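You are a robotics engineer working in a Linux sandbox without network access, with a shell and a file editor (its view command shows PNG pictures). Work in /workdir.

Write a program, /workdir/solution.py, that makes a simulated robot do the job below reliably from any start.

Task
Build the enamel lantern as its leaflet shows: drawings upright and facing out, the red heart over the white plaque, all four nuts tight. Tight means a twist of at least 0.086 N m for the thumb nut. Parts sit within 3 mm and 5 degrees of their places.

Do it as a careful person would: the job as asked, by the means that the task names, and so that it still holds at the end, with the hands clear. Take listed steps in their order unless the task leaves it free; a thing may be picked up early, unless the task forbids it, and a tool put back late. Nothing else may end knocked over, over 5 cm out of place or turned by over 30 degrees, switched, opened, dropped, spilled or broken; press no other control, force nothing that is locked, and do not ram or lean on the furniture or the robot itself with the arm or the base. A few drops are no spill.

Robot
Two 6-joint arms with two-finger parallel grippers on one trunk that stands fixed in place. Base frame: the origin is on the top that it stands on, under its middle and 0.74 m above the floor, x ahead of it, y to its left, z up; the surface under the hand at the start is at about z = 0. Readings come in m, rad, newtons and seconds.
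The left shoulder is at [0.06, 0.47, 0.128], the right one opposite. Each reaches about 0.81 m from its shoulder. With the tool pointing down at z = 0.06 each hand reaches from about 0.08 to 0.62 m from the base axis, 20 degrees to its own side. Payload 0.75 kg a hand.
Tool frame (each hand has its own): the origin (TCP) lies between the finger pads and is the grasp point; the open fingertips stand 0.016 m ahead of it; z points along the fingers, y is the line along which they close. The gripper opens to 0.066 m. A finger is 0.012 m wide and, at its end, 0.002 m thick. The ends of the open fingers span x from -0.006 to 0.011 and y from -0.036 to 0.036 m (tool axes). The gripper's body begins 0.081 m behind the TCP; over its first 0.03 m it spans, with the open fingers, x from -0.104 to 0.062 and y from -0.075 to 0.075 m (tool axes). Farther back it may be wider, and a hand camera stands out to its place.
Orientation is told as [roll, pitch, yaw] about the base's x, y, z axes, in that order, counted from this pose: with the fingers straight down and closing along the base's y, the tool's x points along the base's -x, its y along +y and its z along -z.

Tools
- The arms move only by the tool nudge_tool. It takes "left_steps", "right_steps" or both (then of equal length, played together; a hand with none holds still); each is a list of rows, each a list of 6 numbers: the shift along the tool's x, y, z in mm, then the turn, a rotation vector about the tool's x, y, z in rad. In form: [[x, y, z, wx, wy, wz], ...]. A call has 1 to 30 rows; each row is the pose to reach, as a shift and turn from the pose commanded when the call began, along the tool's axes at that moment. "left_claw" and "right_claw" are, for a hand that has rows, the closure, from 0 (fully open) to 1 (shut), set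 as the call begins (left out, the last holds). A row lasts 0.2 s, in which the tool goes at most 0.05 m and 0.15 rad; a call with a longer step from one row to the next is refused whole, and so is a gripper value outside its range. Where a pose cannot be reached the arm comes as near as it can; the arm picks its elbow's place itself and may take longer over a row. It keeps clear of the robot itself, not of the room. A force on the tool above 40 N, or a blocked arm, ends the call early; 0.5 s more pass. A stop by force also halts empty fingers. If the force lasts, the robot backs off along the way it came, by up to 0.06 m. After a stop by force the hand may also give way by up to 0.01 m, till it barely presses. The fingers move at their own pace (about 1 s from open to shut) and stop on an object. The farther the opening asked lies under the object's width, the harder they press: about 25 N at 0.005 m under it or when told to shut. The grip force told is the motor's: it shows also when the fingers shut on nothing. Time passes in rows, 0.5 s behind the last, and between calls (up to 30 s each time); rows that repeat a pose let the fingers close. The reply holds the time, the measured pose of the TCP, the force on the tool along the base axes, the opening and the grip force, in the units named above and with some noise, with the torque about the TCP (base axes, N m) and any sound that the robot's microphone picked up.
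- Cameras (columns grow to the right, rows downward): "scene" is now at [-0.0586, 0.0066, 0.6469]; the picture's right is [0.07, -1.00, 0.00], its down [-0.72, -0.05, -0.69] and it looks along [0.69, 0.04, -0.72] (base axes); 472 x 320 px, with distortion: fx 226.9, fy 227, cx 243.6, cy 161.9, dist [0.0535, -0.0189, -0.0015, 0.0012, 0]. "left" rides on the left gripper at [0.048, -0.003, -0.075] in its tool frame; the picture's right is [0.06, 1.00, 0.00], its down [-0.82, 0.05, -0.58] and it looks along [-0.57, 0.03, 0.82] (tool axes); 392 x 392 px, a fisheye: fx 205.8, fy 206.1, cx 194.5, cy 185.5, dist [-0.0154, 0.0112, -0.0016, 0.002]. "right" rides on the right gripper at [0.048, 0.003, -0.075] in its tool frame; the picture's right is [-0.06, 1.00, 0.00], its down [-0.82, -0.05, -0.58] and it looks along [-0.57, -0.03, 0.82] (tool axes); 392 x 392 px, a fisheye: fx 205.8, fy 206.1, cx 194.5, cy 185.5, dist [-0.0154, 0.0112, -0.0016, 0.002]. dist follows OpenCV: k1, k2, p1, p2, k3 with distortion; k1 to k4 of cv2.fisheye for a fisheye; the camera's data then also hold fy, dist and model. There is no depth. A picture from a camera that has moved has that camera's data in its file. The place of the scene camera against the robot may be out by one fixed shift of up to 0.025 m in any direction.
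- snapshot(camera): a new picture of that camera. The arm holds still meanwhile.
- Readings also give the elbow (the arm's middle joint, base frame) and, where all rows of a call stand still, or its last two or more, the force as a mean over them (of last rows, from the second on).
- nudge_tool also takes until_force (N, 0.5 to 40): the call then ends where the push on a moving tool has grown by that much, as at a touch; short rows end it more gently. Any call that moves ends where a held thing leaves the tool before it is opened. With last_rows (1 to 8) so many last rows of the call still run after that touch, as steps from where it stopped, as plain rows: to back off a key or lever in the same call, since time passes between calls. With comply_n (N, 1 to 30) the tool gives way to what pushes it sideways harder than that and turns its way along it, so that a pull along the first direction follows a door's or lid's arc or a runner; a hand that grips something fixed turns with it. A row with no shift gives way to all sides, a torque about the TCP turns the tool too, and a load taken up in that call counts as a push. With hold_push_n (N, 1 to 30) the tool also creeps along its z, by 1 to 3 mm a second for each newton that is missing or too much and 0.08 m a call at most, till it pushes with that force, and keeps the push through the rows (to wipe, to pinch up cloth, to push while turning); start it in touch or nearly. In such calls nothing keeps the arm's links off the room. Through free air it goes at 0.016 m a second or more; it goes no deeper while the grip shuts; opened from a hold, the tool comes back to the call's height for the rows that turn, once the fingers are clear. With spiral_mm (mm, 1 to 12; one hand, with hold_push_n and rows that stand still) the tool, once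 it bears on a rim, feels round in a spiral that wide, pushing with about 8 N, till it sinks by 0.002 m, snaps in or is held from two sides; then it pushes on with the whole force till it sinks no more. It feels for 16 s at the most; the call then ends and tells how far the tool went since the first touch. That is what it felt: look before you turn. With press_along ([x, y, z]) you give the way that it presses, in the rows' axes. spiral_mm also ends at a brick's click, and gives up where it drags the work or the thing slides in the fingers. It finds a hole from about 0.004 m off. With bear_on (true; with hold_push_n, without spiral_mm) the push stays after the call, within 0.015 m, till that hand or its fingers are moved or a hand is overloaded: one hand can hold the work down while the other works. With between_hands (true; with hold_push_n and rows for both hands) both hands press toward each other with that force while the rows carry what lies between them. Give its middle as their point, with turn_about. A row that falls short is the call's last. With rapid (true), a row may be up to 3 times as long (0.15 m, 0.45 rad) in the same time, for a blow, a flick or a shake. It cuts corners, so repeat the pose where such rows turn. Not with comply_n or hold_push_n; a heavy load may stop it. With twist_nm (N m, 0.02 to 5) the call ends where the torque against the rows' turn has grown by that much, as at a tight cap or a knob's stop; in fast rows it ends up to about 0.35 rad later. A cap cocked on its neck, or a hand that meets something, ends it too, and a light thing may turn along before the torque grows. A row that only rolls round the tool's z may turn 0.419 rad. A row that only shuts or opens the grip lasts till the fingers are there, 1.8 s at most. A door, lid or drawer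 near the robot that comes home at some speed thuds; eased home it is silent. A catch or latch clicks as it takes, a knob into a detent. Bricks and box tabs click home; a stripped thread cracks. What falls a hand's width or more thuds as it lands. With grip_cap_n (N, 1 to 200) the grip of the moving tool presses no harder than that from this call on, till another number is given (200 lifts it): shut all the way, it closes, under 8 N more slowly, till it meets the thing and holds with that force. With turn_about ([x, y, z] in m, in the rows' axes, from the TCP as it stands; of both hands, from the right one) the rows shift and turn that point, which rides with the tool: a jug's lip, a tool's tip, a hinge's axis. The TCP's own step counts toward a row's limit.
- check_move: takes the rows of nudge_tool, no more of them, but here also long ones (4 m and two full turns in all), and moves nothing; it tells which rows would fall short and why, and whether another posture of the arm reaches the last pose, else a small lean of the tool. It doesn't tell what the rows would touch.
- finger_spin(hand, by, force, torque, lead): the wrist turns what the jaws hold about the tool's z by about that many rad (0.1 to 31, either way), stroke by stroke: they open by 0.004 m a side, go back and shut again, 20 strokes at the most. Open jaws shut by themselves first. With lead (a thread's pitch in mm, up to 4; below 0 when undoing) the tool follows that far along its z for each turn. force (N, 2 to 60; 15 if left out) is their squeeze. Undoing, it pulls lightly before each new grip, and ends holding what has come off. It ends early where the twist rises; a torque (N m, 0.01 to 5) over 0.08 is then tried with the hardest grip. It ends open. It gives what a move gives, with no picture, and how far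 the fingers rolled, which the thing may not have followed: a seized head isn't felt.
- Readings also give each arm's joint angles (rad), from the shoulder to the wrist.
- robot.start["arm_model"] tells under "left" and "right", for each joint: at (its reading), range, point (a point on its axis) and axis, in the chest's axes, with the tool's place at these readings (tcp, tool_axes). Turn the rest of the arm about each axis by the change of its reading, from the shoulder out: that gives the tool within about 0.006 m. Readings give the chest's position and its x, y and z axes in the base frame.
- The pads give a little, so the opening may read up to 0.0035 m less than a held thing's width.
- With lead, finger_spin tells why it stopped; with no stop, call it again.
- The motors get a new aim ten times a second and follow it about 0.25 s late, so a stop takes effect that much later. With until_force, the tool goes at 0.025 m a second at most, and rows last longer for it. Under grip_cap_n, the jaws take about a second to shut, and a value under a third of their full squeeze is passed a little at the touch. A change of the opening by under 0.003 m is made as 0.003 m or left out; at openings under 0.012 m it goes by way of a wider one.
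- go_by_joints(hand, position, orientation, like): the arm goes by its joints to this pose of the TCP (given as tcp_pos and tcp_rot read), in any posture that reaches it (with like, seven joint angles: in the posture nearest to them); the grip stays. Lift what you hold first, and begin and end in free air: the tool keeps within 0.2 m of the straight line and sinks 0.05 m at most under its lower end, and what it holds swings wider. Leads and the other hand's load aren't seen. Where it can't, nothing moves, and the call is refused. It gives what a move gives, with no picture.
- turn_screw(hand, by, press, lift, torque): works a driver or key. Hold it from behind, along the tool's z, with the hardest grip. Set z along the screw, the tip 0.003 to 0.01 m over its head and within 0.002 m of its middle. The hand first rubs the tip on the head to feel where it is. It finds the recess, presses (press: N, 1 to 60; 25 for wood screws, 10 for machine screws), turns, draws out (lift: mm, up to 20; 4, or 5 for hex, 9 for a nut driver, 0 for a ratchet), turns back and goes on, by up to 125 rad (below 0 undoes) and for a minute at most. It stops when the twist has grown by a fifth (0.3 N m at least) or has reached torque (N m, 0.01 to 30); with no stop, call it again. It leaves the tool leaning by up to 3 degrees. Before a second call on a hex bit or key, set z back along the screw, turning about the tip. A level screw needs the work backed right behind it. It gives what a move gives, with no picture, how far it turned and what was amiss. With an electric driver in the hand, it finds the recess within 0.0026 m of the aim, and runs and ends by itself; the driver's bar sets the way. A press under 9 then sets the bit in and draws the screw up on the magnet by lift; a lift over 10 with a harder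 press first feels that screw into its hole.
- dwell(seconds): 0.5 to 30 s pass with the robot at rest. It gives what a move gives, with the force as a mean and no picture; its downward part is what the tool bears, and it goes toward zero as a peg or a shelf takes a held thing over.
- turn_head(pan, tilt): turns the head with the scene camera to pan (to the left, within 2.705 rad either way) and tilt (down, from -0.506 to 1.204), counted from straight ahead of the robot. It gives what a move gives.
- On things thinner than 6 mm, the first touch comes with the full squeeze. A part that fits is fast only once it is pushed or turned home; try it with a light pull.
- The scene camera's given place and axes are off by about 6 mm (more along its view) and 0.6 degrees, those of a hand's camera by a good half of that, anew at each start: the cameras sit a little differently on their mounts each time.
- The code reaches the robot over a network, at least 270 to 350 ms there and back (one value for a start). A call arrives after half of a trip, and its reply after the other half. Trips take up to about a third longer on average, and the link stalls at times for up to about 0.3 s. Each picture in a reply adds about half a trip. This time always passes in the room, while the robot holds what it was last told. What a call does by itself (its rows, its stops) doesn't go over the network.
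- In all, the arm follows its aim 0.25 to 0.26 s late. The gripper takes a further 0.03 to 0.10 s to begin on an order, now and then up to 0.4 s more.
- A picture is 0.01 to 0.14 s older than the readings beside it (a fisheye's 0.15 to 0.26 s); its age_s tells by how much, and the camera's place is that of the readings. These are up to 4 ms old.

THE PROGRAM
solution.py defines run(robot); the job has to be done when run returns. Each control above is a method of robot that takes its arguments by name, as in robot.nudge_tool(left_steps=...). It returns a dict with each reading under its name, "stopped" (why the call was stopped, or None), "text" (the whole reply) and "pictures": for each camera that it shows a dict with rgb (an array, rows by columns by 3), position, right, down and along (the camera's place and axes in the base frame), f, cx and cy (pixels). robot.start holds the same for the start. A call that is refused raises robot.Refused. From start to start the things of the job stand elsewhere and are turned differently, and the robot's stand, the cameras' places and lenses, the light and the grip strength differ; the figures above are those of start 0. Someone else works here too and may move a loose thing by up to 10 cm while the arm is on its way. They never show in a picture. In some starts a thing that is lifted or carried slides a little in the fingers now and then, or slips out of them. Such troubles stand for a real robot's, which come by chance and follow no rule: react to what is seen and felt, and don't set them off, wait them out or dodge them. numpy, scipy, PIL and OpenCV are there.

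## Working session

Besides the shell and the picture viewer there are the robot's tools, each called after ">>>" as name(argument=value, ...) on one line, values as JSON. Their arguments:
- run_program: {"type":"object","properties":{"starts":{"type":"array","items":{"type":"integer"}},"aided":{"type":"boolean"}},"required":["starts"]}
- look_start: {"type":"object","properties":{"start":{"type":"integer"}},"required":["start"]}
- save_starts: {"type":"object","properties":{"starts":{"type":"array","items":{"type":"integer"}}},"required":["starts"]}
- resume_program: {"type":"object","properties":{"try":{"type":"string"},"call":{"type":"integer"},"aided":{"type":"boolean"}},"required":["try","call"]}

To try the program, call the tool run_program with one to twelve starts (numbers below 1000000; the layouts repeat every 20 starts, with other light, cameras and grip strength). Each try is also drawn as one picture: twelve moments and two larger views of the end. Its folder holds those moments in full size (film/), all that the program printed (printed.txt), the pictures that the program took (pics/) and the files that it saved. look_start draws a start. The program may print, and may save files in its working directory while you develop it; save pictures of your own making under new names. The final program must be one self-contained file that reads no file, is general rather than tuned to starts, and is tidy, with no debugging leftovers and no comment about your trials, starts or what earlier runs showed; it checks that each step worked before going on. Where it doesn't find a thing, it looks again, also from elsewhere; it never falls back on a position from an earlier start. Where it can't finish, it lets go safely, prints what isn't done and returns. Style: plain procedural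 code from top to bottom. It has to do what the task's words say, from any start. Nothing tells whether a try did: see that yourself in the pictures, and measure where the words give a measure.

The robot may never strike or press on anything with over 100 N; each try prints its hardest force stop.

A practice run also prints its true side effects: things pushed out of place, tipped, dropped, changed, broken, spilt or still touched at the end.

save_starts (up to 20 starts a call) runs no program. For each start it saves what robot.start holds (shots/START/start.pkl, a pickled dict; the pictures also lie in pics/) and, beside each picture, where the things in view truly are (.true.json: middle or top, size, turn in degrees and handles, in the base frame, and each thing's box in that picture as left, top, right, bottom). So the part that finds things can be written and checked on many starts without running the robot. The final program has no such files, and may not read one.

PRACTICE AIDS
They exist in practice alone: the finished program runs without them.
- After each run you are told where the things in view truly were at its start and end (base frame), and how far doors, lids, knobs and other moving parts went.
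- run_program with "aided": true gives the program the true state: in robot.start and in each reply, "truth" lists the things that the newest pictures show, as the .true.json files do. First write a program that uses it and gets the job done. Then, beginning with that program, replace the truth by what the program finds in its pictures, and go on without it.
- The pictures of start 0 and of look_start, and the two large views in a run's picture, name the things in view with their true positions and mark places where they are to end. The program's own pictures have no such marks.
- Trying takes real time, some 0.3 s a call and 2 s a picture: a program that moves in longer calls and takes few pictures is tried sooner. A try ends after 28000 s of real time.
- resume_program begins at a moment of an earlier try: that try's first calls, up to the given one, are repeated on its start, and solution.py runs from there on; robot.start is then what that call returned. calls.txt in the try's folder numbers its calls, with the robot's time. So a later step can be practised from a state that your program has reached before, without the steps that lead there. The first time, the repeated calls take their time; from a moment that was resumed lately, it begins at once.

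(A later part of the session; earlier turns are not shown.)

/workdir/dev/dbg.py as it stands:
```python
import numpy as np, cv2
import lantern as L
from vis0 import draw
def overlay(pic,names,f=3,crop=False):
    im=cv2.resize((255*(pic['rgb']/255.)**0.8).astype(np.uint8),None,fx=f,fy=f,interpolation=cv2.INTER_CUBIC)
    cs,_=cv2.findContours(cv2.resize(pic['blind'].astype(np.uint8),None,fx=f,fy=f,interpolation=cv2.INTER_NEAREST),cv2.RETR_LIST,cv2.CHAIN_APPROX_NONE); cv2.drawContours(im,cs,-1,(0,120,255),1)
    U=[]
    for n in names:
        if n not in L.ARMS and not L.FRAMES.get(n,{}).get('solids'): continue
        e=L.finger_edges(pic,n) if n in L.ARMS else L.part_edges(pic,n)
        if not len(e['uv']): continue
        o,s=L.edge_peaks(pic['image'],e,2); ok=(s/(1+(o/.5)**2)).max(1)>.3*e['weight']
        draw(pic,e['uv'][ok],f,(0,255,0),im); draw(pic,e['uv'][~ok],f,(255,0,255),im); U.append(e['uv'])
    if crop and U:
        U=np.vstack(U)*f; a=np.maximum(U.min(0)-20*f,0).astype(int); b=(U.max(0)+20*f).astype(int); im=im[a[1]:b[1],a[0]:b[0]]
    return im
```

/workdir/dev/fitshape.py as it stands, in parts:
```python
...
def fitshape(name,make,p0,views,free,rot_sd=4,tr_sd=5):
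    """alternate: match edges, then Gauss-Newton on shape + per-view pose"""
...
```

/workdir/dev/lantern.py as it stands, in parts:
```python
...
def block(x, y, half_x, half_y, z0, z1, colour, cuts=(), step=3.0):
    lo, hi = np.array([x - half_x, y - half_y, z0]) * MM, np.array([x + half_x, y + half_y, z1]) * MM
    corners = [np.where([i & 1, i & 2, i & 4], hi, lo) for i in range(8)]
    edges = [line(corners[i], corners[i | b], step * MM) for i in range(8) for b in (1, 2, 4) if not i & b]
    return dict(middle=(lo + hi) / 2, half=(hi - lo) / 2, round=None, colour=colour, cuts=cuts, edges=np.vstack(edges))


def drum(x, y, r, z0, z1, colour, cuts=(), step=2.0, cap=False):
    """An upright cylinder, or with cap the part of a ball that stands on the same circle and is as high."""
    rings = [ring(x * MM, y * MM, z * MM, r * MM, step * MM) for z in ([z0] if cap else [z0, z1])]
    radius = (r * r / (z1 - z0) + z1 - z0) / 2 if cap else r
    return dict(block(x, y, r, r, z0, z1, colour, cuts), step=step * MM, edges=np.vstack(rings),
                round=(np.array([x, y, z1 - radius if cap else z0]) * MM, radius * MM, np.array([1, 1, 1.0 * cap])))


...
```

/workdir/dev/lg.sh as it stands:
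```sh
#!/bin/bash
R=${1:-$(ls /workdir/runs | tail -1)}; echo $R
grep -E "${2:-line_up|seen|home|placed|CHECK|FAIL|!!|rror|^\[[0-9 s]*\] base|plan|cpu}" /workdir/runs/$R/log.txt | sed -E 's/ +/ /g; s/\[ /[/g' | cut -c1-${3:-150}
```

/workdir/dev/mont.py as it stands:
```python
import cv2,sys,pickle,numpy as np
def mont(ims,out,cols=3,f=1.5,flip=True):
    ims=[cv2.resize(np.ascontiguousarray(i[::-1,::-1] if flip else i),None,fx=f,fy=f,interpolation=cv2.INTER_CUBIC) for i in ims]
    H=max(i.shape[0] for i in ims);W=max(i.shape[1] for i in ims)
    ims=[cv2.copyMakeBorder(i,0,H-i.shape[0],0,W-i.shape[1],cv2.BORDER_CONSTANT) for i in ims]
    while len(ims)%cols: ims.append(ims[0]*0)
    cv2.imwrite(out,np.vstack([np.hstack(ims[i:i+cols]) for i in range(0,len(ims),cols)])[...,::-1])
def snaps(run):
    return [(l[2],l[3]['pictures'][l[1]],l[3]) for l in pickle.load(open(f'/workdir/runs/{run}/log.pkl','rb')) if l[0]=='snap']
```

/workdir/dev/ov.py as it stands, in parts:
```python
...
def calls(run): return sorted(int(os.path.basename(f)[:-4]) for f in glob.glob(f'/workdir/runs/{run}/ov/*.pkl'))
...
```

```bash
cd /workdir; bash dev/lg.sh
```

```text
016_start9
[55 0s] CHECKPOINT light1
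[55 0s] plan light left [209.1 212.3 31.8 0. 0. -1047.2]
[59 137s] plan light left [213. 129.1 32.1 0. 0. 1309. ]
[74 181s] line_up light [-0.4 0. -9.4 0.2 -2.6 -3.2] sd [0.2 0.2 0.3 8.2 10.3 17.2]
[76 185s] line_up light [0.4 -2. -0.1 0.1 -0.8 -2.2] sd [0.2 0.2 0.3 6.9 9. 17.2]
[78 190s] line_up light [0.4 -0.5 -0.5 -2.5 -3.4 -1.1] sd [0.2 0.2 0.3 6.1 8. 17.2]
[80 194s] line_up light [0.4 0.6 -0.2 4.3 -2.3 0.8] sd [0.2 0.2 0.2 5.7 7.3 17.3]
[82 199s] line_up light [-0.7 0.9 0.1 1.3 0.3 1.3] sd [0.1 0.2 0.2 5.5 6.8 17.3]
[84 203s] line_up light [0.7 -0.4 -0.3 -0.2 -2.1 -5.7] sd [0.1 0.2 0.2 5.4 6.4 17.3]
[86 206s] seen -5.397908098709804 [-0.6 1.7 3.6 20.3 6. 4.1]
[87 210s] home [0.3 -1.5 0.6 -5.7 -1.2 -0.7]
[90 215s] placed [0.1 -0.6 1.5 2.7 1.1 -0. ]
[91 217s] base[1.6 -2.2 -0.2]([0.18, 0.01, 0.057], [0.006, 0.109], -90.0, 0) light[1.7 -1.8 1.9]([0.18, 0.009, 0.032], [0.023, 0.041], -73.0, 0)
[91 217s] CHECKPOINT post2
[91 217s] plan post 3 left [291.8 302.8 95.5 16.3 -449.8 71.2]
[106 251s] line_up post 3 [1.4 -1.1 -7.6 -8.3 -0.9 -5.3] sd [0.3 0.4 0.5 6.8 3.1 11.2]
[108 256s] line_up post 3 [-0.6 -2.1 -2.5 0.7 1.8 2.2] sd [0.2 0.3 0.4 6. 2.7 10. ]
[110 260s] line_up post 3 [-0.1 -0.4 -0.4 2.3 0.1 -3.2] sd [0.2 0.3 0.4 5.4 2.5 9. ]
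[112 264s] seen -5.100635327019182 [-0.4 -0.5 84.9 2.3 4.9 2.9]
[117 279s] home [0.6 -0. 0. -2.4 3.7 -2.4]
[120 284s] placed [-0. -0.4 0. 0.9 0.1 -8.6]
[121 286s] base[1. -1.7 -0.2]([0.18, 0.011, 0.057], [0.006, 0.109], -90.0, 0) post3[1. -2.1 0.8]([0.221, -0.03, 0.057], [0.019, 0.094], 180.0, 0)
[121 286s] CHECKPOINT post3
[121 286s] plan post 2 left [292.8 246.9 95.5 -329.7 -365.7 -1440.7]
[134 315s] line_up post 2 [1. 0.9 -7.7 -7.3 -3.7 -1.1] sd [0.3 0.5 0.4 5.3 2.6 8.2]
[136 319s] line_up post 2 [-0.4 -0.1 0.8 -2.2 -0.1 -5.2] sd [0.2 0.4 0.4 5. 2.5 7.7]
[138 322s] seen -5.82531142332278 [0.7 -0. 84.2 12.5 5.5 3. ]
[142 336s] home [0. -1.9 3.1 -7.9 1.1 2.3]
[145 341s] placed [0. -0.2 -0. 0.4 -0.4 -4.4]
[146 343s] base[-0.1 -3.1 -0.3]([0.18, 0.011, 0.057], [0.006, 0.109], -90.0, 0) post2[0.1 -3.4 0.7]([0.139, -0.03, 0.057], [0.019, 0.094], -90.0, 0)
[146 343s] CHECKPOINT post4
[146 343s] plan post 4 left [292.7 185.4 95.5 -331.1 -365. -1446.7]
[158 367s] line_up post 4 [-0.4 1.1 -12.6 8.2 2.1 -2.2] sd [0.2 0.3 0.4 5.8 2.4 8.7]
[160 371s] line_up post 4 [0.2 -1.6 0.3 -2.9 -1.3 1.1] sd [0.2 0.3 0.3 5.3 2.2 7.9]
[162 376s] line_up post 4 [1.7 -1.3 0.4 -0.5 -2.6 -0.6] sd [0.2 0.3 0.3 5. 2.1 7.2]
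[164 381s] line_up post 4 [-0.6 -1.1 0.9 -0.5 0.1 -1.9] sd [0.2 0.3 0.3 4.8 2. 6.7]
[166 385s] line_up post 4 [1.4 -0.9 0.1 -1.2 -2. 0.8] sd [0.2 0.3 0.3 4.6 2. 6.4]
[168 390s] line_up post 4 [-0.4 0.8 -1.1 4.6 4.3 -0.9] sd [0.2 0.3 0.3 4.5 2. 6.1]
[170 394s] line_up post 4 [-0.3 0.8 -0.6 0.3 2.6 2.3] sd [0.2 0.3 0.3 4.4 1.9 5.8]
[172 398s] seen -7.386805809260849 [-0.3 -1. 82.6 21.2 9.6 -1.8]
[176 411s] home [0.4 -1. 0.3 -5.8 -0.4 4.8]
[179 416s] placed [0.1 -0.2 0.2 13.6 -1. 1.1]
[180 418s] base[0.7 -3.9 -0.4]([0.18, 0.011, 0.057], [0.006, 0.109], -90.0, 0) post4[1.7 -4. 0.8]([0.22, 0.052, 0.057], [0.019, 0.094], -90.0, 0)
[180 418s] CHECKPOINT post5
[180 418s] plan post 1 right [293. 117.1 95.5 369.3 -343.2 1613.7]
[197 461s] line_up post 1 [2.7 1.3 -10.3 2.6 -4.9 -1.1] sd [0.2 0.4 0.4 5.1 2.7 7.3]
[199 466s] line_up post 1 [-0.3 -0.5 0.5 1.5 -4. 3.2] sd [0.2 0.3 0.4 4.8 2.5 7.1]
[201 470s] line_up post 1 [-0.5 1.1 -0.4 1.4 0.6 -1.2] sd [0.2 0.4 0.3 4.7 2.3 7.8]
[203 475s] line_up post 1 [-0. -1. -0.3 -6.3 -1. 1.7] sd [0.2 0.4 0.3 4.6 2.3 7.6]
[205 479s] line_up post 1 [-1.4 1.2 1. 3. 0.7 0.3] sd [0.2 0.4 0.3 4.5 2.2 7. ]
[207 484s] line_up post 1 [-0.1 0.1 2. 6.1 -2.9 -1.8] sd [0.2 0.4 0.3 4.4 2.2 7.4]
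[209 488s] line_up post 1 [0.6 0.9 1.5 5.7 -2.1 -1.1] sd [0.2 0.4 0.3 4.4 2.2 6.8]
[213 496s] seen -7.968485167772488 [-0.6 -0.2 82. -17.7 8.2 -0.9]
[217 510s] home [0.6 1. 0.3 4.2 -2. 1.4]
[220 515s] placed [0.1 0.5 0. -1. 0.5 -1.7]
[221 517s] base[0.6 -3.3 -0.5]([0.18, 0.011, 0.057], [0.006, 0.109], -90.0, 0) post1[0.6 -1.9 0.5]([0.139, 0.051, 0.057], [0.019, 0.094], -90.0, 0)
[221 517s] CHECKPOINT yellow6
[221 517s] plan yellow left [192.7 -110.4 81.6 -277.5 -351.7 -1564.8]
[229 538s] plan yellow left [230.5 -131. 81.7 -299.8 -327.9 -1550.2]
 raise RuntimeError("could not fit the " + kind(names[0]))
RuntimeError: could not fit the yellow
```

```bash
cd /workdir; awk -F'[][ ]' '$2>221' runs/016_start9/log.txt | grep -E "^\[" | cut -c1-170; python dev/ov.py 016_start9 226,231,233,237 2 
```

```text
[223 524s] travel r 24 at [ 308.7 -466.1  269.4] miss [-1.3  4.   9.5] dq [ -7.8 -28.9  -7.3  29.9  -7.2  -9. ] F [3.8 1.  1.9] op 29.5
[225 531s] travel l 24 at [ 194.  -110.   121.8] miss [ 1.3  0.5 -4.6] dq [-3.3 10.5 -5.1  2.7  6.1 -4.1] F [ 0.9 -1.4  0.3] op 65.5
[226 531s] pic left yellow=0.16
[228 538s] travel l 23 at [307.1 467.8 267.4] miss [-3.  -2.3  6.9] dq [ -4.2 -28.   -0.2  16.7  -3.7  -7.2] F [ 3.8 -0.6  2.7] op 65.5
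[229 538s] plan yellow left [  230.5  -131.     81.7  -299.8  -327.9 -1550.2]
[229 538s] pic scene base=0.68 frame=0.75 dome=0.73 red=0.64 blue=0.87 green=0.89 yellow=0.85 nut1=0.89 nut2=0.90 nut3=0.89 nut4=0.91
[231 549s] travel l 22 at [ 229.3 -129.3  126.5] miss [-1.3  1.7 -0.2] dq [ 2.  -9.6 17.7 -2.9 -6.1 -2.3] F [-2.1  4.9 -1.5] op 65.5
[232 549s] pic left yellow=0.51
[233 552s] glide l 5 at [ 231.7 -132.5  100.7] miss [ 0.8 -1.4 -0.9] dq [-2.9  6.4 -8.   8.  -0.2 -0.8] F [ 1.6 -6.2  1. ] op 18.2
[234 552s] pic left yellow=0.54
[235 555s] glide l 6 at [ 231.2 -131.    81.5] miss [0.7 1.7 0.1] dq [-4.7 -1.9  2.6  9.1  5.4 -4.2] F [-1.8  6.9 -1.9] op 18.2
[236 559s] settle l 11 at [ 229.5 -132.2   79.3] miss [-0.8  0.5 -2.1] dq [ 1.3  1.9  2.6 -1.2  0.1  0.7] F [-2.   4.2 -1.6] op 18.2
[237 563s] settle l 11 at [ 230.  -133.3   80.1] miss [-0.4 -0.6 -1.4] dq [ 0.2  2.5  0.4  2.6 -3.6 -4.5] F [-0.4 -0.1 -0.5] op 18.2
[239 569s] glide l 12 at [ 232.4 -133.9  119.2] miss [ 0.7 -1.4 -6.1] dq [ 0.5 13.5 -5.8 -2.8 -3.7  0.4] F [  2.6 -11.3   0.2] op 0.5
[240 569s] Traceback (most recent call last):
[240 569s] pic left yellow=0.43Traceback (most recent call last):
  File "/workdir/dev/ov.py", line 22, in <module>
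    pic,d=load(run,int(n)); im=dbg.overlay(pic,[] if 'raw' in sys.argv else d['names'],f)
          ~~~~^^^^^^^^^^^^
  File "/workdir/dev/ov.py", line 8, in load
    d=pickle.load(open(fs[ns.index(n)],'rb'))
                          ~~~~~~~~^^^
ValueError: 231 is not in list
```

```bash
cd /workdir; python dev/ov.py 016_start9 232,234,240 2 60,40,330,392
```

```text
(no output)
```

View /workdir/tmp/a.png

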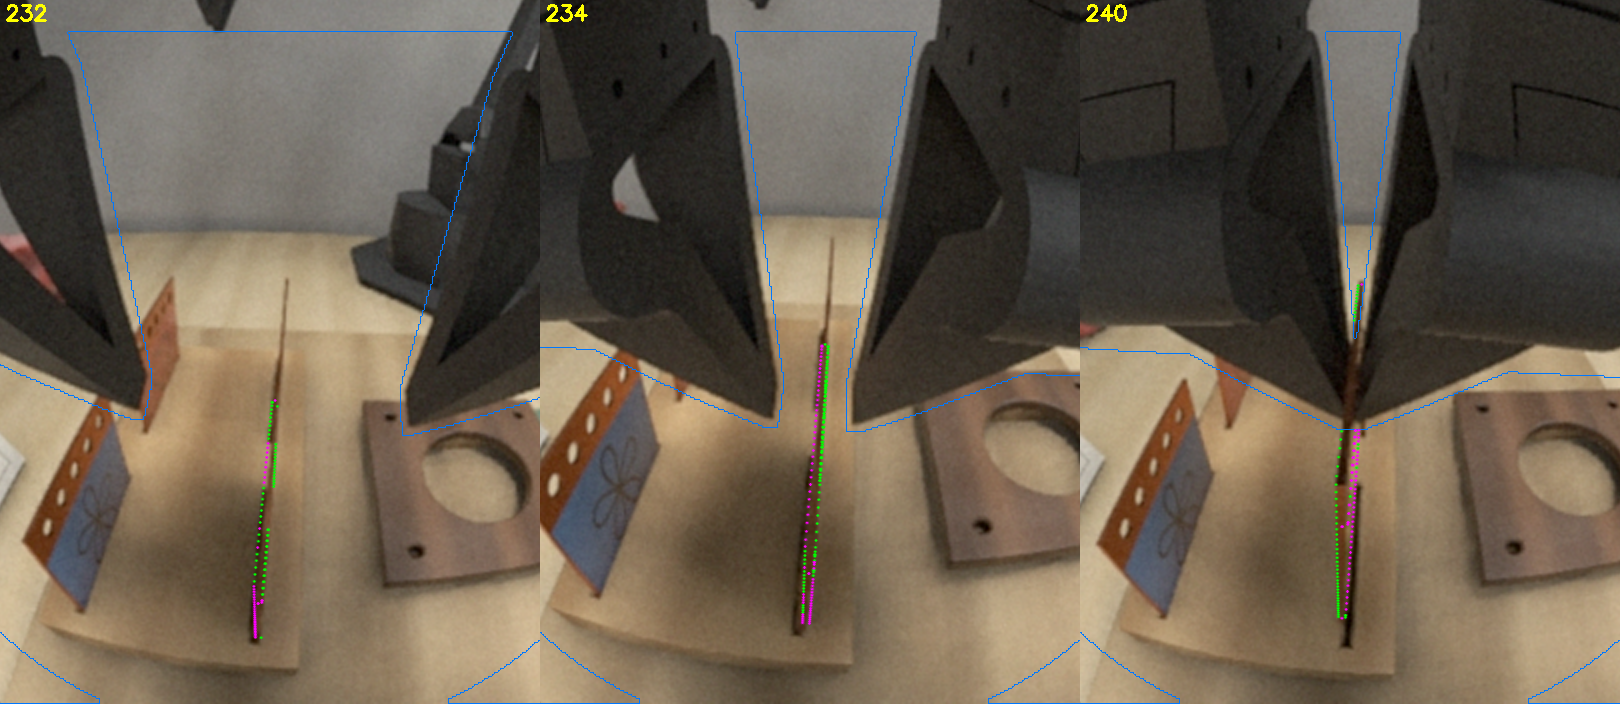

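```bash
cd /workdir; cat > dev/fit2.py <<'E'
from fitshape import *
R='016_start9'; ims=[]
def post(p):
    return [block(0,0,9,9,0,75,WALNUT,[drum(0,0,2.65,0,75,.5*SHADE)]+[block((9-p[0]/2)*x,(9-p[0]/2)*y,p[0]/2 if x else p[1],p[0]/2 if y else p[1],0,75,SHADE,step=1) for x,y in((1,0),(-1,0),(0,1),(0,-1))],step=2)]
c=calls(R); print(c)
ims+=fitshape('post 3',post,[3.2,1.3],[(R,n) for n in c if 92<n<104],[0,1])
col=np.array([ENAMELS['blue']]*2)
ims+=fitshape('blue',lambda p:[block(0,0,p[0],35,0,p[1],col,step=2),block(0,0,p[2],p[3],p[1],69,COPPER,step=2)],[1,55,1,35],[(R,n) for n in (226,232,234,240)],[0,1,2,3],30,6)
mont(ims,'/workdir/tmp/a.png',cols=4,f=1,flip=False)
E
python dev/fit2.py; grep -E "pic scene" runs/016_start9/log.txt
```

```text
[57, 59, 62, 64, 68, 72, 74, 76, 78, 80, 82, 84, 86, 90, 94, 96, 101, 104, 106, 108, 110, 112, 120, 123, 125, 130, 132, 134, 136, 138, 145, 148, 150, 154, 156, 158, 160, 162, 164, 166, 168, 170, 172, 179, 184, 186, 193, 195, 197, 199, 201, 203, 205, 207, 209, 211, 213, 220, 226, 229, 232, 234, 240]
post 3 [3.28 1.28] sd [0.07 0.02] scores [0.8  0.73 0.69]
blue [ 0.   53.88  0.67 34.41] sd [0.04 0.44 0.16 0.16] scores [0.78 0.82 0.76 0.83]
[59 137s] pic scene base=0.65 frame=0.75 dome=0.74 light=0.98 red=0.62 blue=0.82 green=0.89 yellow=0.74 post1=0.78 post2=0.77 post3=0.71 post4=0.75 nut1=0.90 nut2=0.93 nut3=0.89 nut4=0.90
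[229 538s] pic scene base=0.68 frame=0.75 dome=0.73 red=0.64 blue=0.87 green=0.89 yellow=0.85 nut1=0.89 nut2=0.90 nut3=0.89 nut4=0.91
```

View /workdir/tmp/a.png

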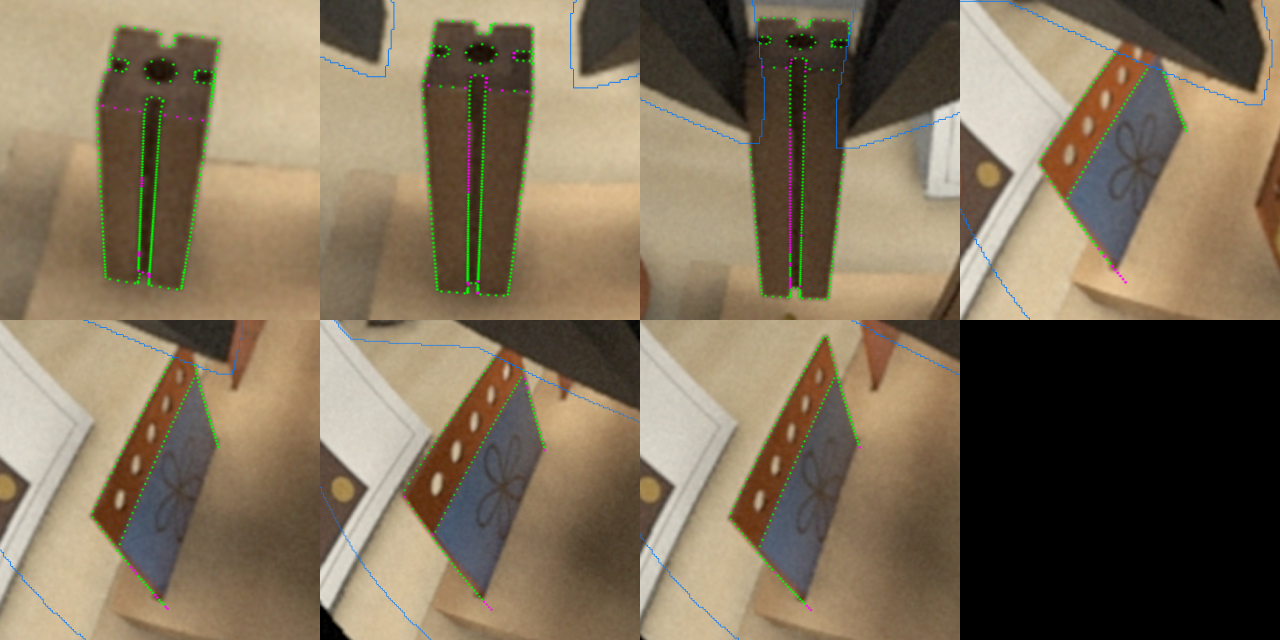

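```bash
cd /workdir; ls; ls dev dev/src; wc -l dev/src/*.py; cat solution.py; cat dev/build.sh; cat dev/wrap.py
```

```text
dev
log.txt
pics
runs
shots
solution.py
start0
tmp
dev:
__pycache__
arm1.py
arm2.py
arm3.py
build.sh
col1.py
core.py
dbg.py
fing1.py
fing2.py
fing3.py
fit2.py
fitshape.py
fric1.py
fric2.py
fric3.py
fric4.py
fric5.py
fric6.py
fric7.py
fric8.py
geo1.py
geo2.py
geo3.py
geo4.py
kin.py
lantern.py
lg.sh
lib0.py
mont.py
ov.py
ovc.py
plot.py
rep4.py
src
t_f2.py
t_find.py
t_m.py
t_plan.py
t_sag.py
t_tone.py
vis0.py
wrap.py

dev/src:
a_geometry.py
b_kit.py
c_filter.py
d_seeing.py
e_arms.py
f_survey.py
g_handling.py
z_run.py
  219 dev/src/a_geometry.py
   71 dev/src/b_kit.py
  101 dev/src/c_filter.py
  216 dev/src/d_seeing.py
  185 dev/src/e_arms.py
   54 dev/src/f_survey.py
  173 dev/src/g_handling.py
   35 dev/src/z_run.py
 1054 total
import sys; sys.path.insert(0,'/workdir/dev')
from wrap import *
from lantern import *
RESUME='015_start9/ck_light.pkl'
def run(robot):
    r=begin(robot,RESUME); t0=time.process_time()
    try:
        if not known('base'): L.survey(); log(truth_err(L.PARTS))
        done=sum(f['parent']=='base' for f in FRAMES.values())
        for i,(names,seat) in list(enumerate(steps()))[done:]:
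            checkpoint('%s%d'%(kind(names[0]),i)); n=L.fit(names,seat); log(truth_err(['base',n]))
        checkpoint('end'); log('cpu',time.process_time()-t0)
    except Exception: log(traceback.format_exc())
    flush()
#!/bin/bash
cd /workdir/dev; first=1; : > lantern.py
for f in src/*.py; do [ $first = 1 ] || printf '\n\n' >> lantern.py; first=0; cat $f >> lantern.py; done
"""dev wrapper: logging, overlays, checkpoints"""
import sys,os,pickle,time,copy,glob,traceback
sys.path.insert(0,'/workdir/dev')
import numpy as np, cv2
import lantern as L
import dbg
np.set_printoptions(precision=1,suppress=True,linewidth=220)
NM={'base':'lantern base','frame':'top frame','post':'grooved post','cup':'candle cup','light':'tea light','nut':'thumb nut','dome':'copper dome','red':'red heart panel','blue':'blue flower panel','green':'green leaf panel','yellow':'yellow star panel'}
G=dict(n=0,t=0,truth=None,pic=None,depth=0)
LOG=open('log.txt','w',buffering=1)
def log(*a): print('[%d %.0fs]'%(G['n'],G['t']),*a,file=LOG)
L.log=log
class Proxy:
    def __init__(s,r): s._r=r; s.start=r.start; s.Refused=r.Refused
    def __getattr__(s,k):
        f=getattr(s._r,k)
        def g(**kw):
            flush(); r=f(**kw); G['n']+=1; G['t']=r.get('time_s',G['t'])
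            if 'truth' in r: G['truth']=r['truth']
            x=[(a,r[a]) for a in r if 'reach' in a or 'sound' in a or 'heard' in a or 'left the' in a]
            if r.get('stopped') or x: log('!!',k,r.get('stopped'),x)
            if k not in('nudge_tool','snapshot'): log(k,kw,'\n'+'\n'.join(l for l in r['text'].split('\n') if not any(w in l for w in('chest','elbow','joint angles','head pan'))))
            return r
        return g
def state(): return dict(S={k:v for k,v in L.STATE.items() if k!='robot'},F=L.FRAMES,A=L.ARMS,E=L.SEATS,n=G['n'])
def restore(d,robot=None):
    L.STATE.clear(); L.STATE.update(d['S'],robot=robot); L.FRAMES.clear(); L.FRAMES.update(d['F']); L.ARMS.clear(); L.ARMS.update(d['A']); G['n']=d['n']; L.SEATS.update(d.get('E',{}))
    for n,f in L.FRAMES.items():
        if f['solids']: f['solids']=L.SHAPES[L.kind(n)]
def dump(obj,path):
    keep={n:f['solids'] for n,f in L.FRAMES.items()}
    for f in L.FRAMES.values(): f['solids']=[1] if f['solids'] else []
    pickle.dump(obj,open(path,'wb'))
    for n,f in L.FRAMES.items(): f['solids']=keep[n]
def flush():
    if G['pic'] is None: return
    pic,cam,sc=G['pic']; G['pic']=None
    log('pic',cam,' '.join('%s=%.2f'%(n.replace(' ',''),v) for n,v in sc.items()))
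    os.makedirs('ov',exist_ok=True); dump(dict(state(),cam=cam,pic=dict({k:v for k,v in pic.items() if k not in('image','blind','rgb')},png=cv2.imencode('.png',pic['rgb'])[1]),names=list(sc)),'ov/%03d.pkl'%G['n'])
def truth_err(names):
    out=[]; B=L.where('base')
    for n in names:
        if not L.known(n) or not G['truth']: continue
        p=L.where(n)[:3,3]; c=[t for t in G['truth'] if t['name']==NM[L.kind(n)]]
        if c:
            t=min(c,key=lambda t:L.norm(p[:2]-t['centre'][:2])); out.append('%s%s'%(n.replace(' ',''),np.r_[p[:2]-t['centre'][:2],p[2]-t['foot_top_z'][0]]*1000)+(str((t['centre'],t['foot_top_z'],t['yaw'],t['tilt'])) if len(names)<3 else ''))
    return ' '.join(out)
_pic,_measure,_follow=L.picture,L.measure,L.follow
def picture(cam):
    p=_pic(cam); G['pic']=(p,cam,{}); return p
def measure(pic,name,*a,**k):
    s=_measure(pic,name,*a,**k)
    if G['pic'] and s>0: G['pic'][2][name]=s
    return s
def follow(hand,path,**k):
    goal=L.forward(hand,path[-1])[0]; r=_follow(hand,path,**k); a=L.ARMS[hand]; who=sys._getframe(1).f_code.co_name
    log(who,hand[0],len(path),'at',L.where(hand)[:3,3]*1000,'miss',L.difference(L.forward(hand,a['q'])[0],goal)[:3]*1000,'dq',(a['q']-path[-1])*1000,'F',np.array(L.STATE['reading'][hand+'_wrist_force']),'op %.1f'%(a['opening']*1000))
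    return r
L.picture,L.measure,L.follow=picture,measure,follow
def checkpoint(tag):
    flush(); log('CHECKPOINT',tag); dump(dict(state(),tag=tag,t=G['t']),'ck_%s.pkl'%tag.replace(' ',''))
def begin(robot,resume=None):
    r=Proxy(robot); G['truth']=robot.start.get('truth')
    if resume and robot.start.get('time_s',1)>0.01: restore(pickle.load(open('/workdir/runs/'+resume,'rb')),r)
    else: L.set_up(r)
    return r
```

```bash
cd /workdir; cat dev/src/a_geometry.py dev/src/b_kit.py dev/src/c_filter.py
```

```text
"""Builds the enamel lantern as its leaflet shows.

Poses are 4 x 4 matrices in the base frame, in metres; shapes and spreads are written in mm and mrad.
One Kalman filter holds the errors of both arms, of the cameras' mounts and of every part's pose. It is fed by
laying the parts' known outlines on the edges in the pictures.
"""
import cv2
import numpy as np
from scipy.linalg import block_diag
from scipy.spatial.transform import Rotation

MM = 0.001
HANDS = ("left", "right")
RANDOM = np.random.default_rng(0)
STATE = {}
FRAMES = {}
ARMS = {}
SEATS = {}


# ---------------------------------------------------------------- poses and cameras

def rot(w):
    return cv2.Rodrigues(np.asarray(w, float))[0]


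def pose(p=(0, 0, 0), R=None):
    M = np.eye(4)
    M[:3, 3] = p
    if R is not None:
        M[:3, :3] = R
    return M


def upright(x, y, z, yaw=0.0):
    return pose((x, y, z), rot((0, 0, yaw)))


def heading(M):
    return np.arctan2(M[1, 0], M[0, 0])


def wrapped(angle):
    return (angle + np.pi) % (2 * np.pi) - np.pi


def inverse(M):
    return pose(-M[:3, :3].T @ M[:3, 3], M[:3, :3].T)


def carry(M, points):
    return np.asarray(points) @ M[:3, :3].T + M[:3, 3]


def shifted(M, twist):
    return pose(M[:3, 3] + twist[:3], rot(twist[3:]) @ M[:3, :3])


def raised(M, height):
    return pose((0, 0, height)) @ M


def difference(A, B):
    return np.r_[A[:3, 3] - B[:3, 3], Rotation.from_matrix(A[:3, :3] @ B[:3, :3].T).as_rotvec()]


def at_point(twists, p):
    """Twists about the origin (one a column), told as twists about the point p."""
    return np.vstack([twists[:3] + np.cross(twists[3:].T, p).T, twists[3:]])


def norm(v):
    return np.linalg.norm(v, axis=-1)


def unit(v):
    return v / (norm(v)[..., None] + 1e-12)


def from_axes(position, axes):
    u, _, v = np.linalg.svd(np.array(axes).T)
    return pose(position, u @ v)


def project(pic, P):
    x, y, z = P[..., 0], P[..., 1], P[..., 2]
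    k = pic["dist"]
    if pic["model"] == "fisheye":
        r = np.hypot(x, y) + 1e-12
        t = np.arctan2(r, z)
        q = np.minimum(t, 1.5) ** 2
        s = t * (1 + q * (k[0] + q * (k[1] + q * (k[2] + q * k[3])))) / r
        a, b = x * s, y * s
    else:
        x, y = x / np.maximum(z, 1e-3), y / np.maximum(z, 1e-3)
        q = np.minimum(x * x + y * y, 2.5)
        s = 1 + q * (k[0] + q * (k[1] + q * k[4]))
        a = x * s + 2 * k[2] * x * y + k[3] * (q + 2 * x * x)
        b = y * s + k[2] * (q + 2 * y * y) + 2 * k[3] * x * y
    return np.stack([pic["f"] * a + pic["cx"], pic["fy"] * b + pic["cy"]], -1)


def rays(pic, uv):
    a = (np.asarray(uv, float).reshape(-1, 2) - [pic["cx"], pic["cy"]]) / [pic["f"], pic["fy"]]
    k = pic["dist"]
    if pic["model"] != "fisheye":
        a = cv2.undistortPoints(a[:, None], np.eye(3), np.array(k))[:, 0]
        return unit(np.c_[a, np.ones(len(a))])
    t = d = norm(a)
    for _ in range(4):
        q = t * t
        t = d / (1 + q * (k[0] + q * (k[1] + q * (k[2] + q * k[3]))))
    return np.c_[unit(a) * np.sin(t)[:, None], np.cos(t)]


# ---------------------------------------------------------------- solids

def line(a, b, step):
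    """Points along a line, each with the line's direction."""
    a, b = np.array(a, float), np.array(b, float)
    n = max(1, int(norm(b - a) / step + 0.37))
    return np.c_[a + np.outer((np.arange(n) + 0.5) / n, b - a), np.tile(unit(b - a), (n, 1))]


def ring(x, y, z, r, step):
    a = np.linspace(0, 2 * np.pi, max(8, int(2 * np.pi * r / step)), endpoint=False)
    return np.c_[x + r * np.cos(a), y + r * np.sin(a), z + 0 * a, -np.sin(a), np.cos(a), 0 * a]


def block(x, y, half_x, half_y, z0, z1, colour, cuts=(), step=3.0):
    lo, hi = np.array([x - half_x, y - half_y, z0]) * MM, np.array([x + half_x, y + half_y, z1]) * MM
    corners = [np.where([i & 1, i & 2, i & 4], hi, lo) for i in range(8)]
    edges = [line(corners[i], corners[i | b], step * MM) for i in range(8) for b in (1, 2, 4) if not i & b]
    return dict(middle=(lo + hi) / 2, half=(hi - lo) / 2, round=None, colour=colour, cuts=cuts, edges=np.vstack(edges))


def drum(x, y, r, z0, z1, colour, cuts=(), step=2.0, cap=False):
    """An upright cylinder, or with cap the part of a ball that stands on the same circle and is as high."""
    rings = [ring(x * MM, y * MM, z * MM, r * MM, step * MM) for z in ([z0] if cap else [z0, z1])]
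    radius = (r * r / (z1 - z0) + z1 - z0) / 2 if cap else r
    return dict(block(x, y, r, r, z0, z1, colour, cuts), step=step * MM, edges=np.vstack(rings),
                round=(np.array([x, y, z1 - radius if cap else z0]) * MM, radius * MM, np.array([1, 1, 1.0 * cap])))


def span(solid, o, D, grow=0.0):
    """Where rays from o enter and leave a solid, and its normals there."""
    D = np.where(np.abs(D) < 1e-9, 1e-9, D)
    centre, half = (solid["middle"] - o) / D, (solid["half"] + grow) / np.abs(D)
    t0, t1 = (centre - half).max(1), (centre + half).min(1)
    n0, n1 = -np.sign(D) * (centre - half == t0[:, None]), np.sign(D) * (centre + half == t1[:, None])
    if solid["round"]:
        centre, r, w = solid["round"]
        q = o - centre
        a, b = (D * D) @ w + 1e-12, D @ (q * w)
        disc = b * b - a * (q * q @ w - r * r)
        root = np.sqrt(np.maximum(disc, 0))
        s0, s1 = np.where(disc > 0, (-b - root) / a, 9.0), np.where(disc > 0, (-b + root) / a, -9.0)
        n0 = np.where((s0 > t0)[:, None], unit((q + s0[:, None] * D) * w), n0)
        n1 = np.where((s1 < t1)[:, None], unit((q + s1[:, None] * D) * w), n1)
        t0, t1 = np.maximum(t0, s0), np.minimum(t1, s1)
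    return t0, t1, n0, n1


def distance(solid, points):
    """About how far the points lie outside a solid."""
    d = np.abs(points - solid["middle"]) - solid["half"]
    if solid["round"]:
        centre, r, w = solid["round"]
        d[:, 0], d[:, 1] = -1, np.sqrt((points - centre) ** 2 @ w) - r
    return norm(np.maximum(d, 0)) + np.minimum(d.max(1), 0)


def cast(poses, eye, D):
    """Depth, name of the part and expected colour along rays from the eye."""
    depth = np.where(D[:, 2] < -0.01, -eye[2] / np.minimum(D[:, 2], -0.01), 5.0)
    owner = np.full(len(D), "table", object)
    colour = np.tile(TABLE[1], (len(D), 1))
    for name, M in poses.items():
        o, local = carry(inverse(M), eye), D @ M[:3, :3]
        for solid in FRAMES[name]["solids"]:
            middle = solid["middle"] - o
            i = np.flatnonzero(middle @ middle - (local @ middle) ** 2 < solid["half"] @ solid["half"])
            if not len(i):
                continue
            t, end, normal, _ = span(solid, o, local[i])
            keep = (t < end) & (t > 0) & (t < depth[i])
            i, t, end, normal = i[keep], t[keep], end[keep], normal[keep]
            paint = np.tile(solid["colour"], (len(i), 1, 1))
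            for cut in solid["cuts"] if len(i) else ():
                a, b, _, wall = span(cut, o, local[i], 2e-5)
                inside = (a <= t) & (t < b)
                t = np.where(inside, b, t)
                normal[inside], paint[inside] = -wall[inside], cut["colour"]
            keep = (t < end) & (t < depth[i])
            i, up = i[keep], np.clip(normal[keep] @ M[2, :3], 0, 1)[:, None]
            depth[i], owner[i], colour[i] = t[keep], name, paint[keep, 0] * (1 - up) + paint[keep, 1] * up
    return depth, owner, colour


def outline(solids, o):
    """Points and directions of the edges of solids as seen from o."""
    edges = []
    for solid in solids:
        edges += [solid["edges"]] + [cut["edges"] for cut in solid["cuts"]]
        if not solid["round"]:
            continue
        centre, r, w = solid["round"]
        v = (o - centre) * w
        d = max(norm(v), 1.01 * r)
        if w[2]:
            limb = ring(0, 0, r * r / d, r * np.sqrt(1 - (r / d) ** 2), solid["step"])
            R = rot(unit(np.cross([0, 0, 1], v)) * np.arccos(v[2] / d))
            limb = np.c_[limb[:, :3] @ R.T + centre, limb[:, 3:] @ R.T]
            edges.append(limb[limb[:, 2] > solid["middle"][2] - solid["half"][2]])
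        else:
            for a in np.arctan2(v[1], v[0]) + np.array([1, -1]) * np.arccos(r / d):
                foot = centre + r * np.array([np.cos(a), np.sin(a), 0])
                edges.append(line(foot, foot + solid["half"] * [0, 0, 2], solid["step"]))
    return np.vstack(edges)
# ---------------------------------------------------------------- the kit and the hand

# Colours of an upright face and of a top face.
TABLE = np.array([[125.0, 90, 55], [185, 155, 115]])
WALNUT = np.array([[65.0, 42, 31], [105, 76, 68]])
SHADE = np.array([[25.0, 14, 8], [45, 28, 20]])
WAX = np.array([[165.0, 142, 112], [240, 238, 235]])
BRASS = np.array([[140.0, 100, 20]] * 2)
COPPER = np.array([[135.0, 65, 35]] * 2)
ENAMELS = dict(red=[125.0, 38, 22], yellow=[140.0, 110, 25], blue=[70.0, 85, 120], green=[60.0, 100, 45])

POSTS = ["post %d" % i for i in range(1, 5)]
NUTS = ["nut %d" % i for i in range(1, 5)]
PARTS = ["base", "frame", "dome", "light", "cup", "red", "blue", "green", "yellow", *POSTS, *NUTS]
ROUND = ("cup", "light", "nut", "dome")

PITCH = 41
CORNERS = [(PITCH, -PITCH), (-PITCH, -PITCH), (PITCH, PITCH), (-PITCH, PITCH)]
PLATE_TOP, POCKET_FLOOR, RECESS_FLOOR, ROD_TOP = 20, 14, 16.5, 104
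POST_TOP = POCKET_FLOOR + 75
FRAME_TOP = POST_TOP + 8

SHAPES = dict(
    base=[block(0, 0, 58, 58, 6, PLATE_TOP, WALNUT,
                [block(x, y, 9.9, 9.9, POCKET_FLOOR, PLATE_TOP, 0.9 * WALNUT) for x, y in CORNERS]
                + [drum(0, 0, 23, RECESS_FLOOR, PLATE_TOP, 0.9 * WALNUT, step=3)])]
    + [block(-58, 0, 0.5, 17, 8.5, 17.5, WAX)] + [drum(x, y, 2, POCKET_FLOOR, ROD_TOP, BRASS, step=4) for x, y in CORNERS],
    cup=[drum(0, 0, 21.5, 0, 10, BRASS)],
    light=[drum(0, 0, 19, 0, 18, WAX)],
    post=[block(0, 0, 9, 9, 0, 75, WALNUT, [drum(0, 0, 2.65, 0, 75, 0.5 * SHADE)]
                + [block(7.4 * x, 7.4 * y, 1.3 + 0.3 * abs(x), 1.3 + 0.3 * abs(y), 0, 75, SHADE, step=6)
                   for x, y in ((1, 0), (-1, 0), (0, 1), (0, -1))], step=2)],
    frame=[block(0, 0, 55, 55, 0, 8, WALNUT, [drum(0, 0, 30, 0, 8, 0.8 * WALNUT, step=3)]
                 + [drum(x, y, 2.9, 0, 8, SHADE) for x, y in CORNERS])],
    nut=[drum(0, 0, 10, 0.7, 12.8, BRASS, step=1.5), drum(0, 0, 10, 12.8, 16.5, BRASS, step=1.5, cap=True)],
    dome=[drum(0, 0, 33, 6, 8, COPPER), drum(0, 0, 33, 8, 20.5, COPPER, cap=True), drum(0, 0, 3, 20, 26, BRASS),
          drum(0, 0, 8, 26, 36, BRASS, step=1.5)],
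    stand=[block(0, 0, 30, 115, -14, 0, TABLE)],
    rack=[block(0, 0, 48, 95, -4, 13, TABLE)],
    trunk=[drum(0, 0, 35, 0, 150, SHADE), drum(0, 0, 35, 150, 300, SHADE)],
    **{name: [block(0, 0, 1, 35, 0, 55, np.array([colour] * 2), step=2), block(0, 0, 1, 35, 55, 69, COPPER, step=2)]
       for name, colour in ENAMELS.items()})

# For finding a part: its usual height over the table; the height and radius of the patch that it makes in a picture;
# how that patch differs from its surroundings in brightness, redness and yellowness.
LOOKS = dict(base=(5.5, 20, 55, (-0.35, 0.07, -0.05)), frame=(15, 8, 55, (-0.27, 0.1, -0.03)),
             post=(20, 38, 13, (-0.5, 0.07, 0.06)), cup=(6, 5, 21, (-0.34, 0.08, 0.4)),
             light=(6, 15, 19, (0.57, -0.14, -0.19)), nut=(4, 9, 11, (-0.11, 0.01, 0.2)),
             dome=(4, 12, 31, (-0.43, 0.25, 0.16)), red=(10, 30, 22, (-0.47, 0.26, 0.02)),
             blue=(10, 30, 22, (-0.26, -0.16, -0.24)), green=(10, 30, 22, (-0.14, -0.18, 0.04)),
             yellow=(10, 30, 22, (-0.04, -0.02, 0.21)))

# Edges of one finger that show against the room, and points that enclose it (tool axes, y from the pad outward).
FINGER_EDGES = [((0.7, 0, 15.9), (7.1, 0, 15.65)), ((-22.2, 5.75, -42.3), (-2.6, 0.35, 12.5)),
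                ((9.2, 3.4, 11.9), (17.9, 22.7, -31.8))]
FINGER_PIECES = [[(-1.4, 0, 16), (9.3, 0, 16), (9, 2, 16), (-1.4, 2, 16), (-28, 7, -53), (-22, 8, -78), (20, 5.5, -40),
                  (21, 27, -42), (-28, 28, -53)],
                 [(20, 5.5, -39), (27.5, 5.5, -44), (27.5, 6.5, -53), (21, 8, -78), (20, 29, -39), (28, 29, -44),
                  (28, 29, -53), (21, 34, -78), (-22, 8, -78)]]

# How a part is held: where the pads go (y, z on the part), its width, the squeeze, the tool's leans (the best first)
# and the part's symmetry; then how far above its seat it begins to engage, and its play there.
GRIPS = dict(cup=dict(at=(0, 10.5), width=43, squeeze=9, leans=(0, 0.15), turns=24, mouth=3.5, play=1.0),
             light=dict(at=(0, 15), width=38, squeeze=7, leans=(0, 0.15), turns=24, mouth=9, play=0.9),
             post=dict(at=(0, 65), width=18, squeeze=200, leans=(0.45, 0.6, 0.3, 0), turns=4, mouth=ROD_TOP - POCKET_FLOOR, play=0.9),
             frame=dict(at=(42.5, 5), width=25, squeeze=200, leans=(0, 0.2, 0.35), turns=4, mouth=ROD_TOP - POST_TOP, play=0.8),
             nut=dict(at=(0, 8), width=20, squeeze=200, leans=(0,), turns=24, mouth=ROD_TOP - FRAME_TOP, play=0.6),
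             dome=dict(at=(0, 32), width=16, squeeze=200, leans=(0, 0.2, 0.4), turns=24, mouth=6, play=1.0),
             **{name: dict(at=(0, 61), width=2, squeeze=200, leans=(0.4, 0.2, 0, -0.2, -0.4), turns=1, mouth=POST_TOP - PLATE_TOP, play=0.5)
                for name in ENAMELS})
PADS = np.array([1.5, 0, 11]) * MM
# ---------------------------------------------------------------- the filter

def reserve(spread):
    n = len(STATE["mean"])
    STATE["mean"] = np.r_[STATE["mean"], np.zeros(len(spread))]
    STATE["cov"] = block_diag(STATE["cov"], np.diag((np.array(spread) * MM) ** 2))
    return slice(n, n + len(spread))


def fade(name, kept, spread):
    """Keeps a share of what is known of a frame's error and adds fresh doubt along its own axes."""
    slot = FRAMES[name]["slot"]
    STATE["mean"][slot] *= kept
    STATE["cov"][slot] *= kept
    STATE["cov"][:, slot] *= kept
    STATE["cov"][slot, slot] += np.diag((np.array(spread) * MM) ** 2)


def attach(name, parent, local, spread):
    if name not in FRAMES:
        FRAMES[name] = dict(slot=reserve(np.zeros(6)), solids=SHAPES.get(kind(name), []))
    FRAMES[name].update(parent=parent, local=local)
    fade(name, 0, spread)


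def kind(name):
    return name.split()[0]


def forward(hand, q):
    """The tool's pose at these joint angles and the joints' twists."""
    arm = ARMS[hand]
    R, t, axes, points = np.eye(3), np.zeros(3), [], []
    for axis, point, angle in zip(arm["axes"], arm["points"], q - arm["at"]):
        axes.append(R @ axis)
        points.append(R @ point + t)
        R = R @ rot(axis * angle)
        t = points[-1] - R @ point
    return pose(t, R) @ arm["tool"], np.vstack([np.cross(points, axes).T, np.transpose(axes)])


def true_forward(hand, q):
    """Like forward, with the arm's errors (joint offsets, sag, place and tilt of its foot); also their twists."""
    errors = STATE["mean"][ARMS[hand]["slot"]]
    M, J = forward(hand, q)
    bend = np.c_[np.eye(6), np.diag(at_point(J, M[:3, 3])[2])[:, 1:3]]
    M, J = forward(hand, q + bend @ errors[:8])
    return pose(errors[8:11], rot([*errors[11:], 0])) @ M, np.c_[J @ bend, np.eye(6)[:, :5]]


def solve(model, hand, goal, q):
    """Joint angles near q that bring the tool to the goal, or None."""
    for _ in range(25):
        M, J = model(hand, q)
        J, miss = at_point(J[:, :6], M[:3, 3]), difference(goal, M)
        if np.abs(miss).max() < 2e-5:
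            return q
        step = np.linalg.solve(J.T @ J + 1e-6 * np.eye(6), J.T @ miss)
        q = q + step / max(1, np.abs(step).max() / 0.4)
    return None


def locate(name):
    """A frame's pose, and its twist by each of the filter's unknowns."""
    frame = FRAMES[name]
    M, J = locate(frame["parent"]) if frame["parent"] else (np.eye(4), np.zeros((6, len(STATE["mean"]))))
    if name in ARMS:
        M, J[:, ARMS[name]["slot"]] = true_forward(name, ARMS[name]["q"])
    error = STATE["mean"][frame["slot"]]
    M = M @ frame["local"] @ pose(error[:3], rot(error[3:]))
    J[:, frame["slot"]] = at_point(np.kron(np.eye(2), M[:3, :3]), -M[:3, 3])
    return M, J


def where(name):
    return locate(name)[0]


def all_poses():
    return {name: where(name) for name in FRAMES if FRAMES[name]["solids"]}


def relative(name, other):
    """How the filter's unknowns move one frame against another, as twists about the first one's origin."""
    M, twists = locate(name)
    return at_point(twists - locate(other)[1] if other else twists, M[:3, 3])


def observe(H, miss, spread):
    shared = STATE["cov"] @ H.T
    gain = shared @ np.linalg.inv(H @ shared + np.diag((np.array(spread) * MM) ** 2))
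    STATE["mean"] += gain @ miss
    STATE["cov"] -= gain @ shared.T


def remember():
    return STATE["mean"].copy(), STATE["cov"].copy()


def recall(memory):
    STATE["mean"], STATE["cov"] = memory[0].copy(), memory[1].copy()
```

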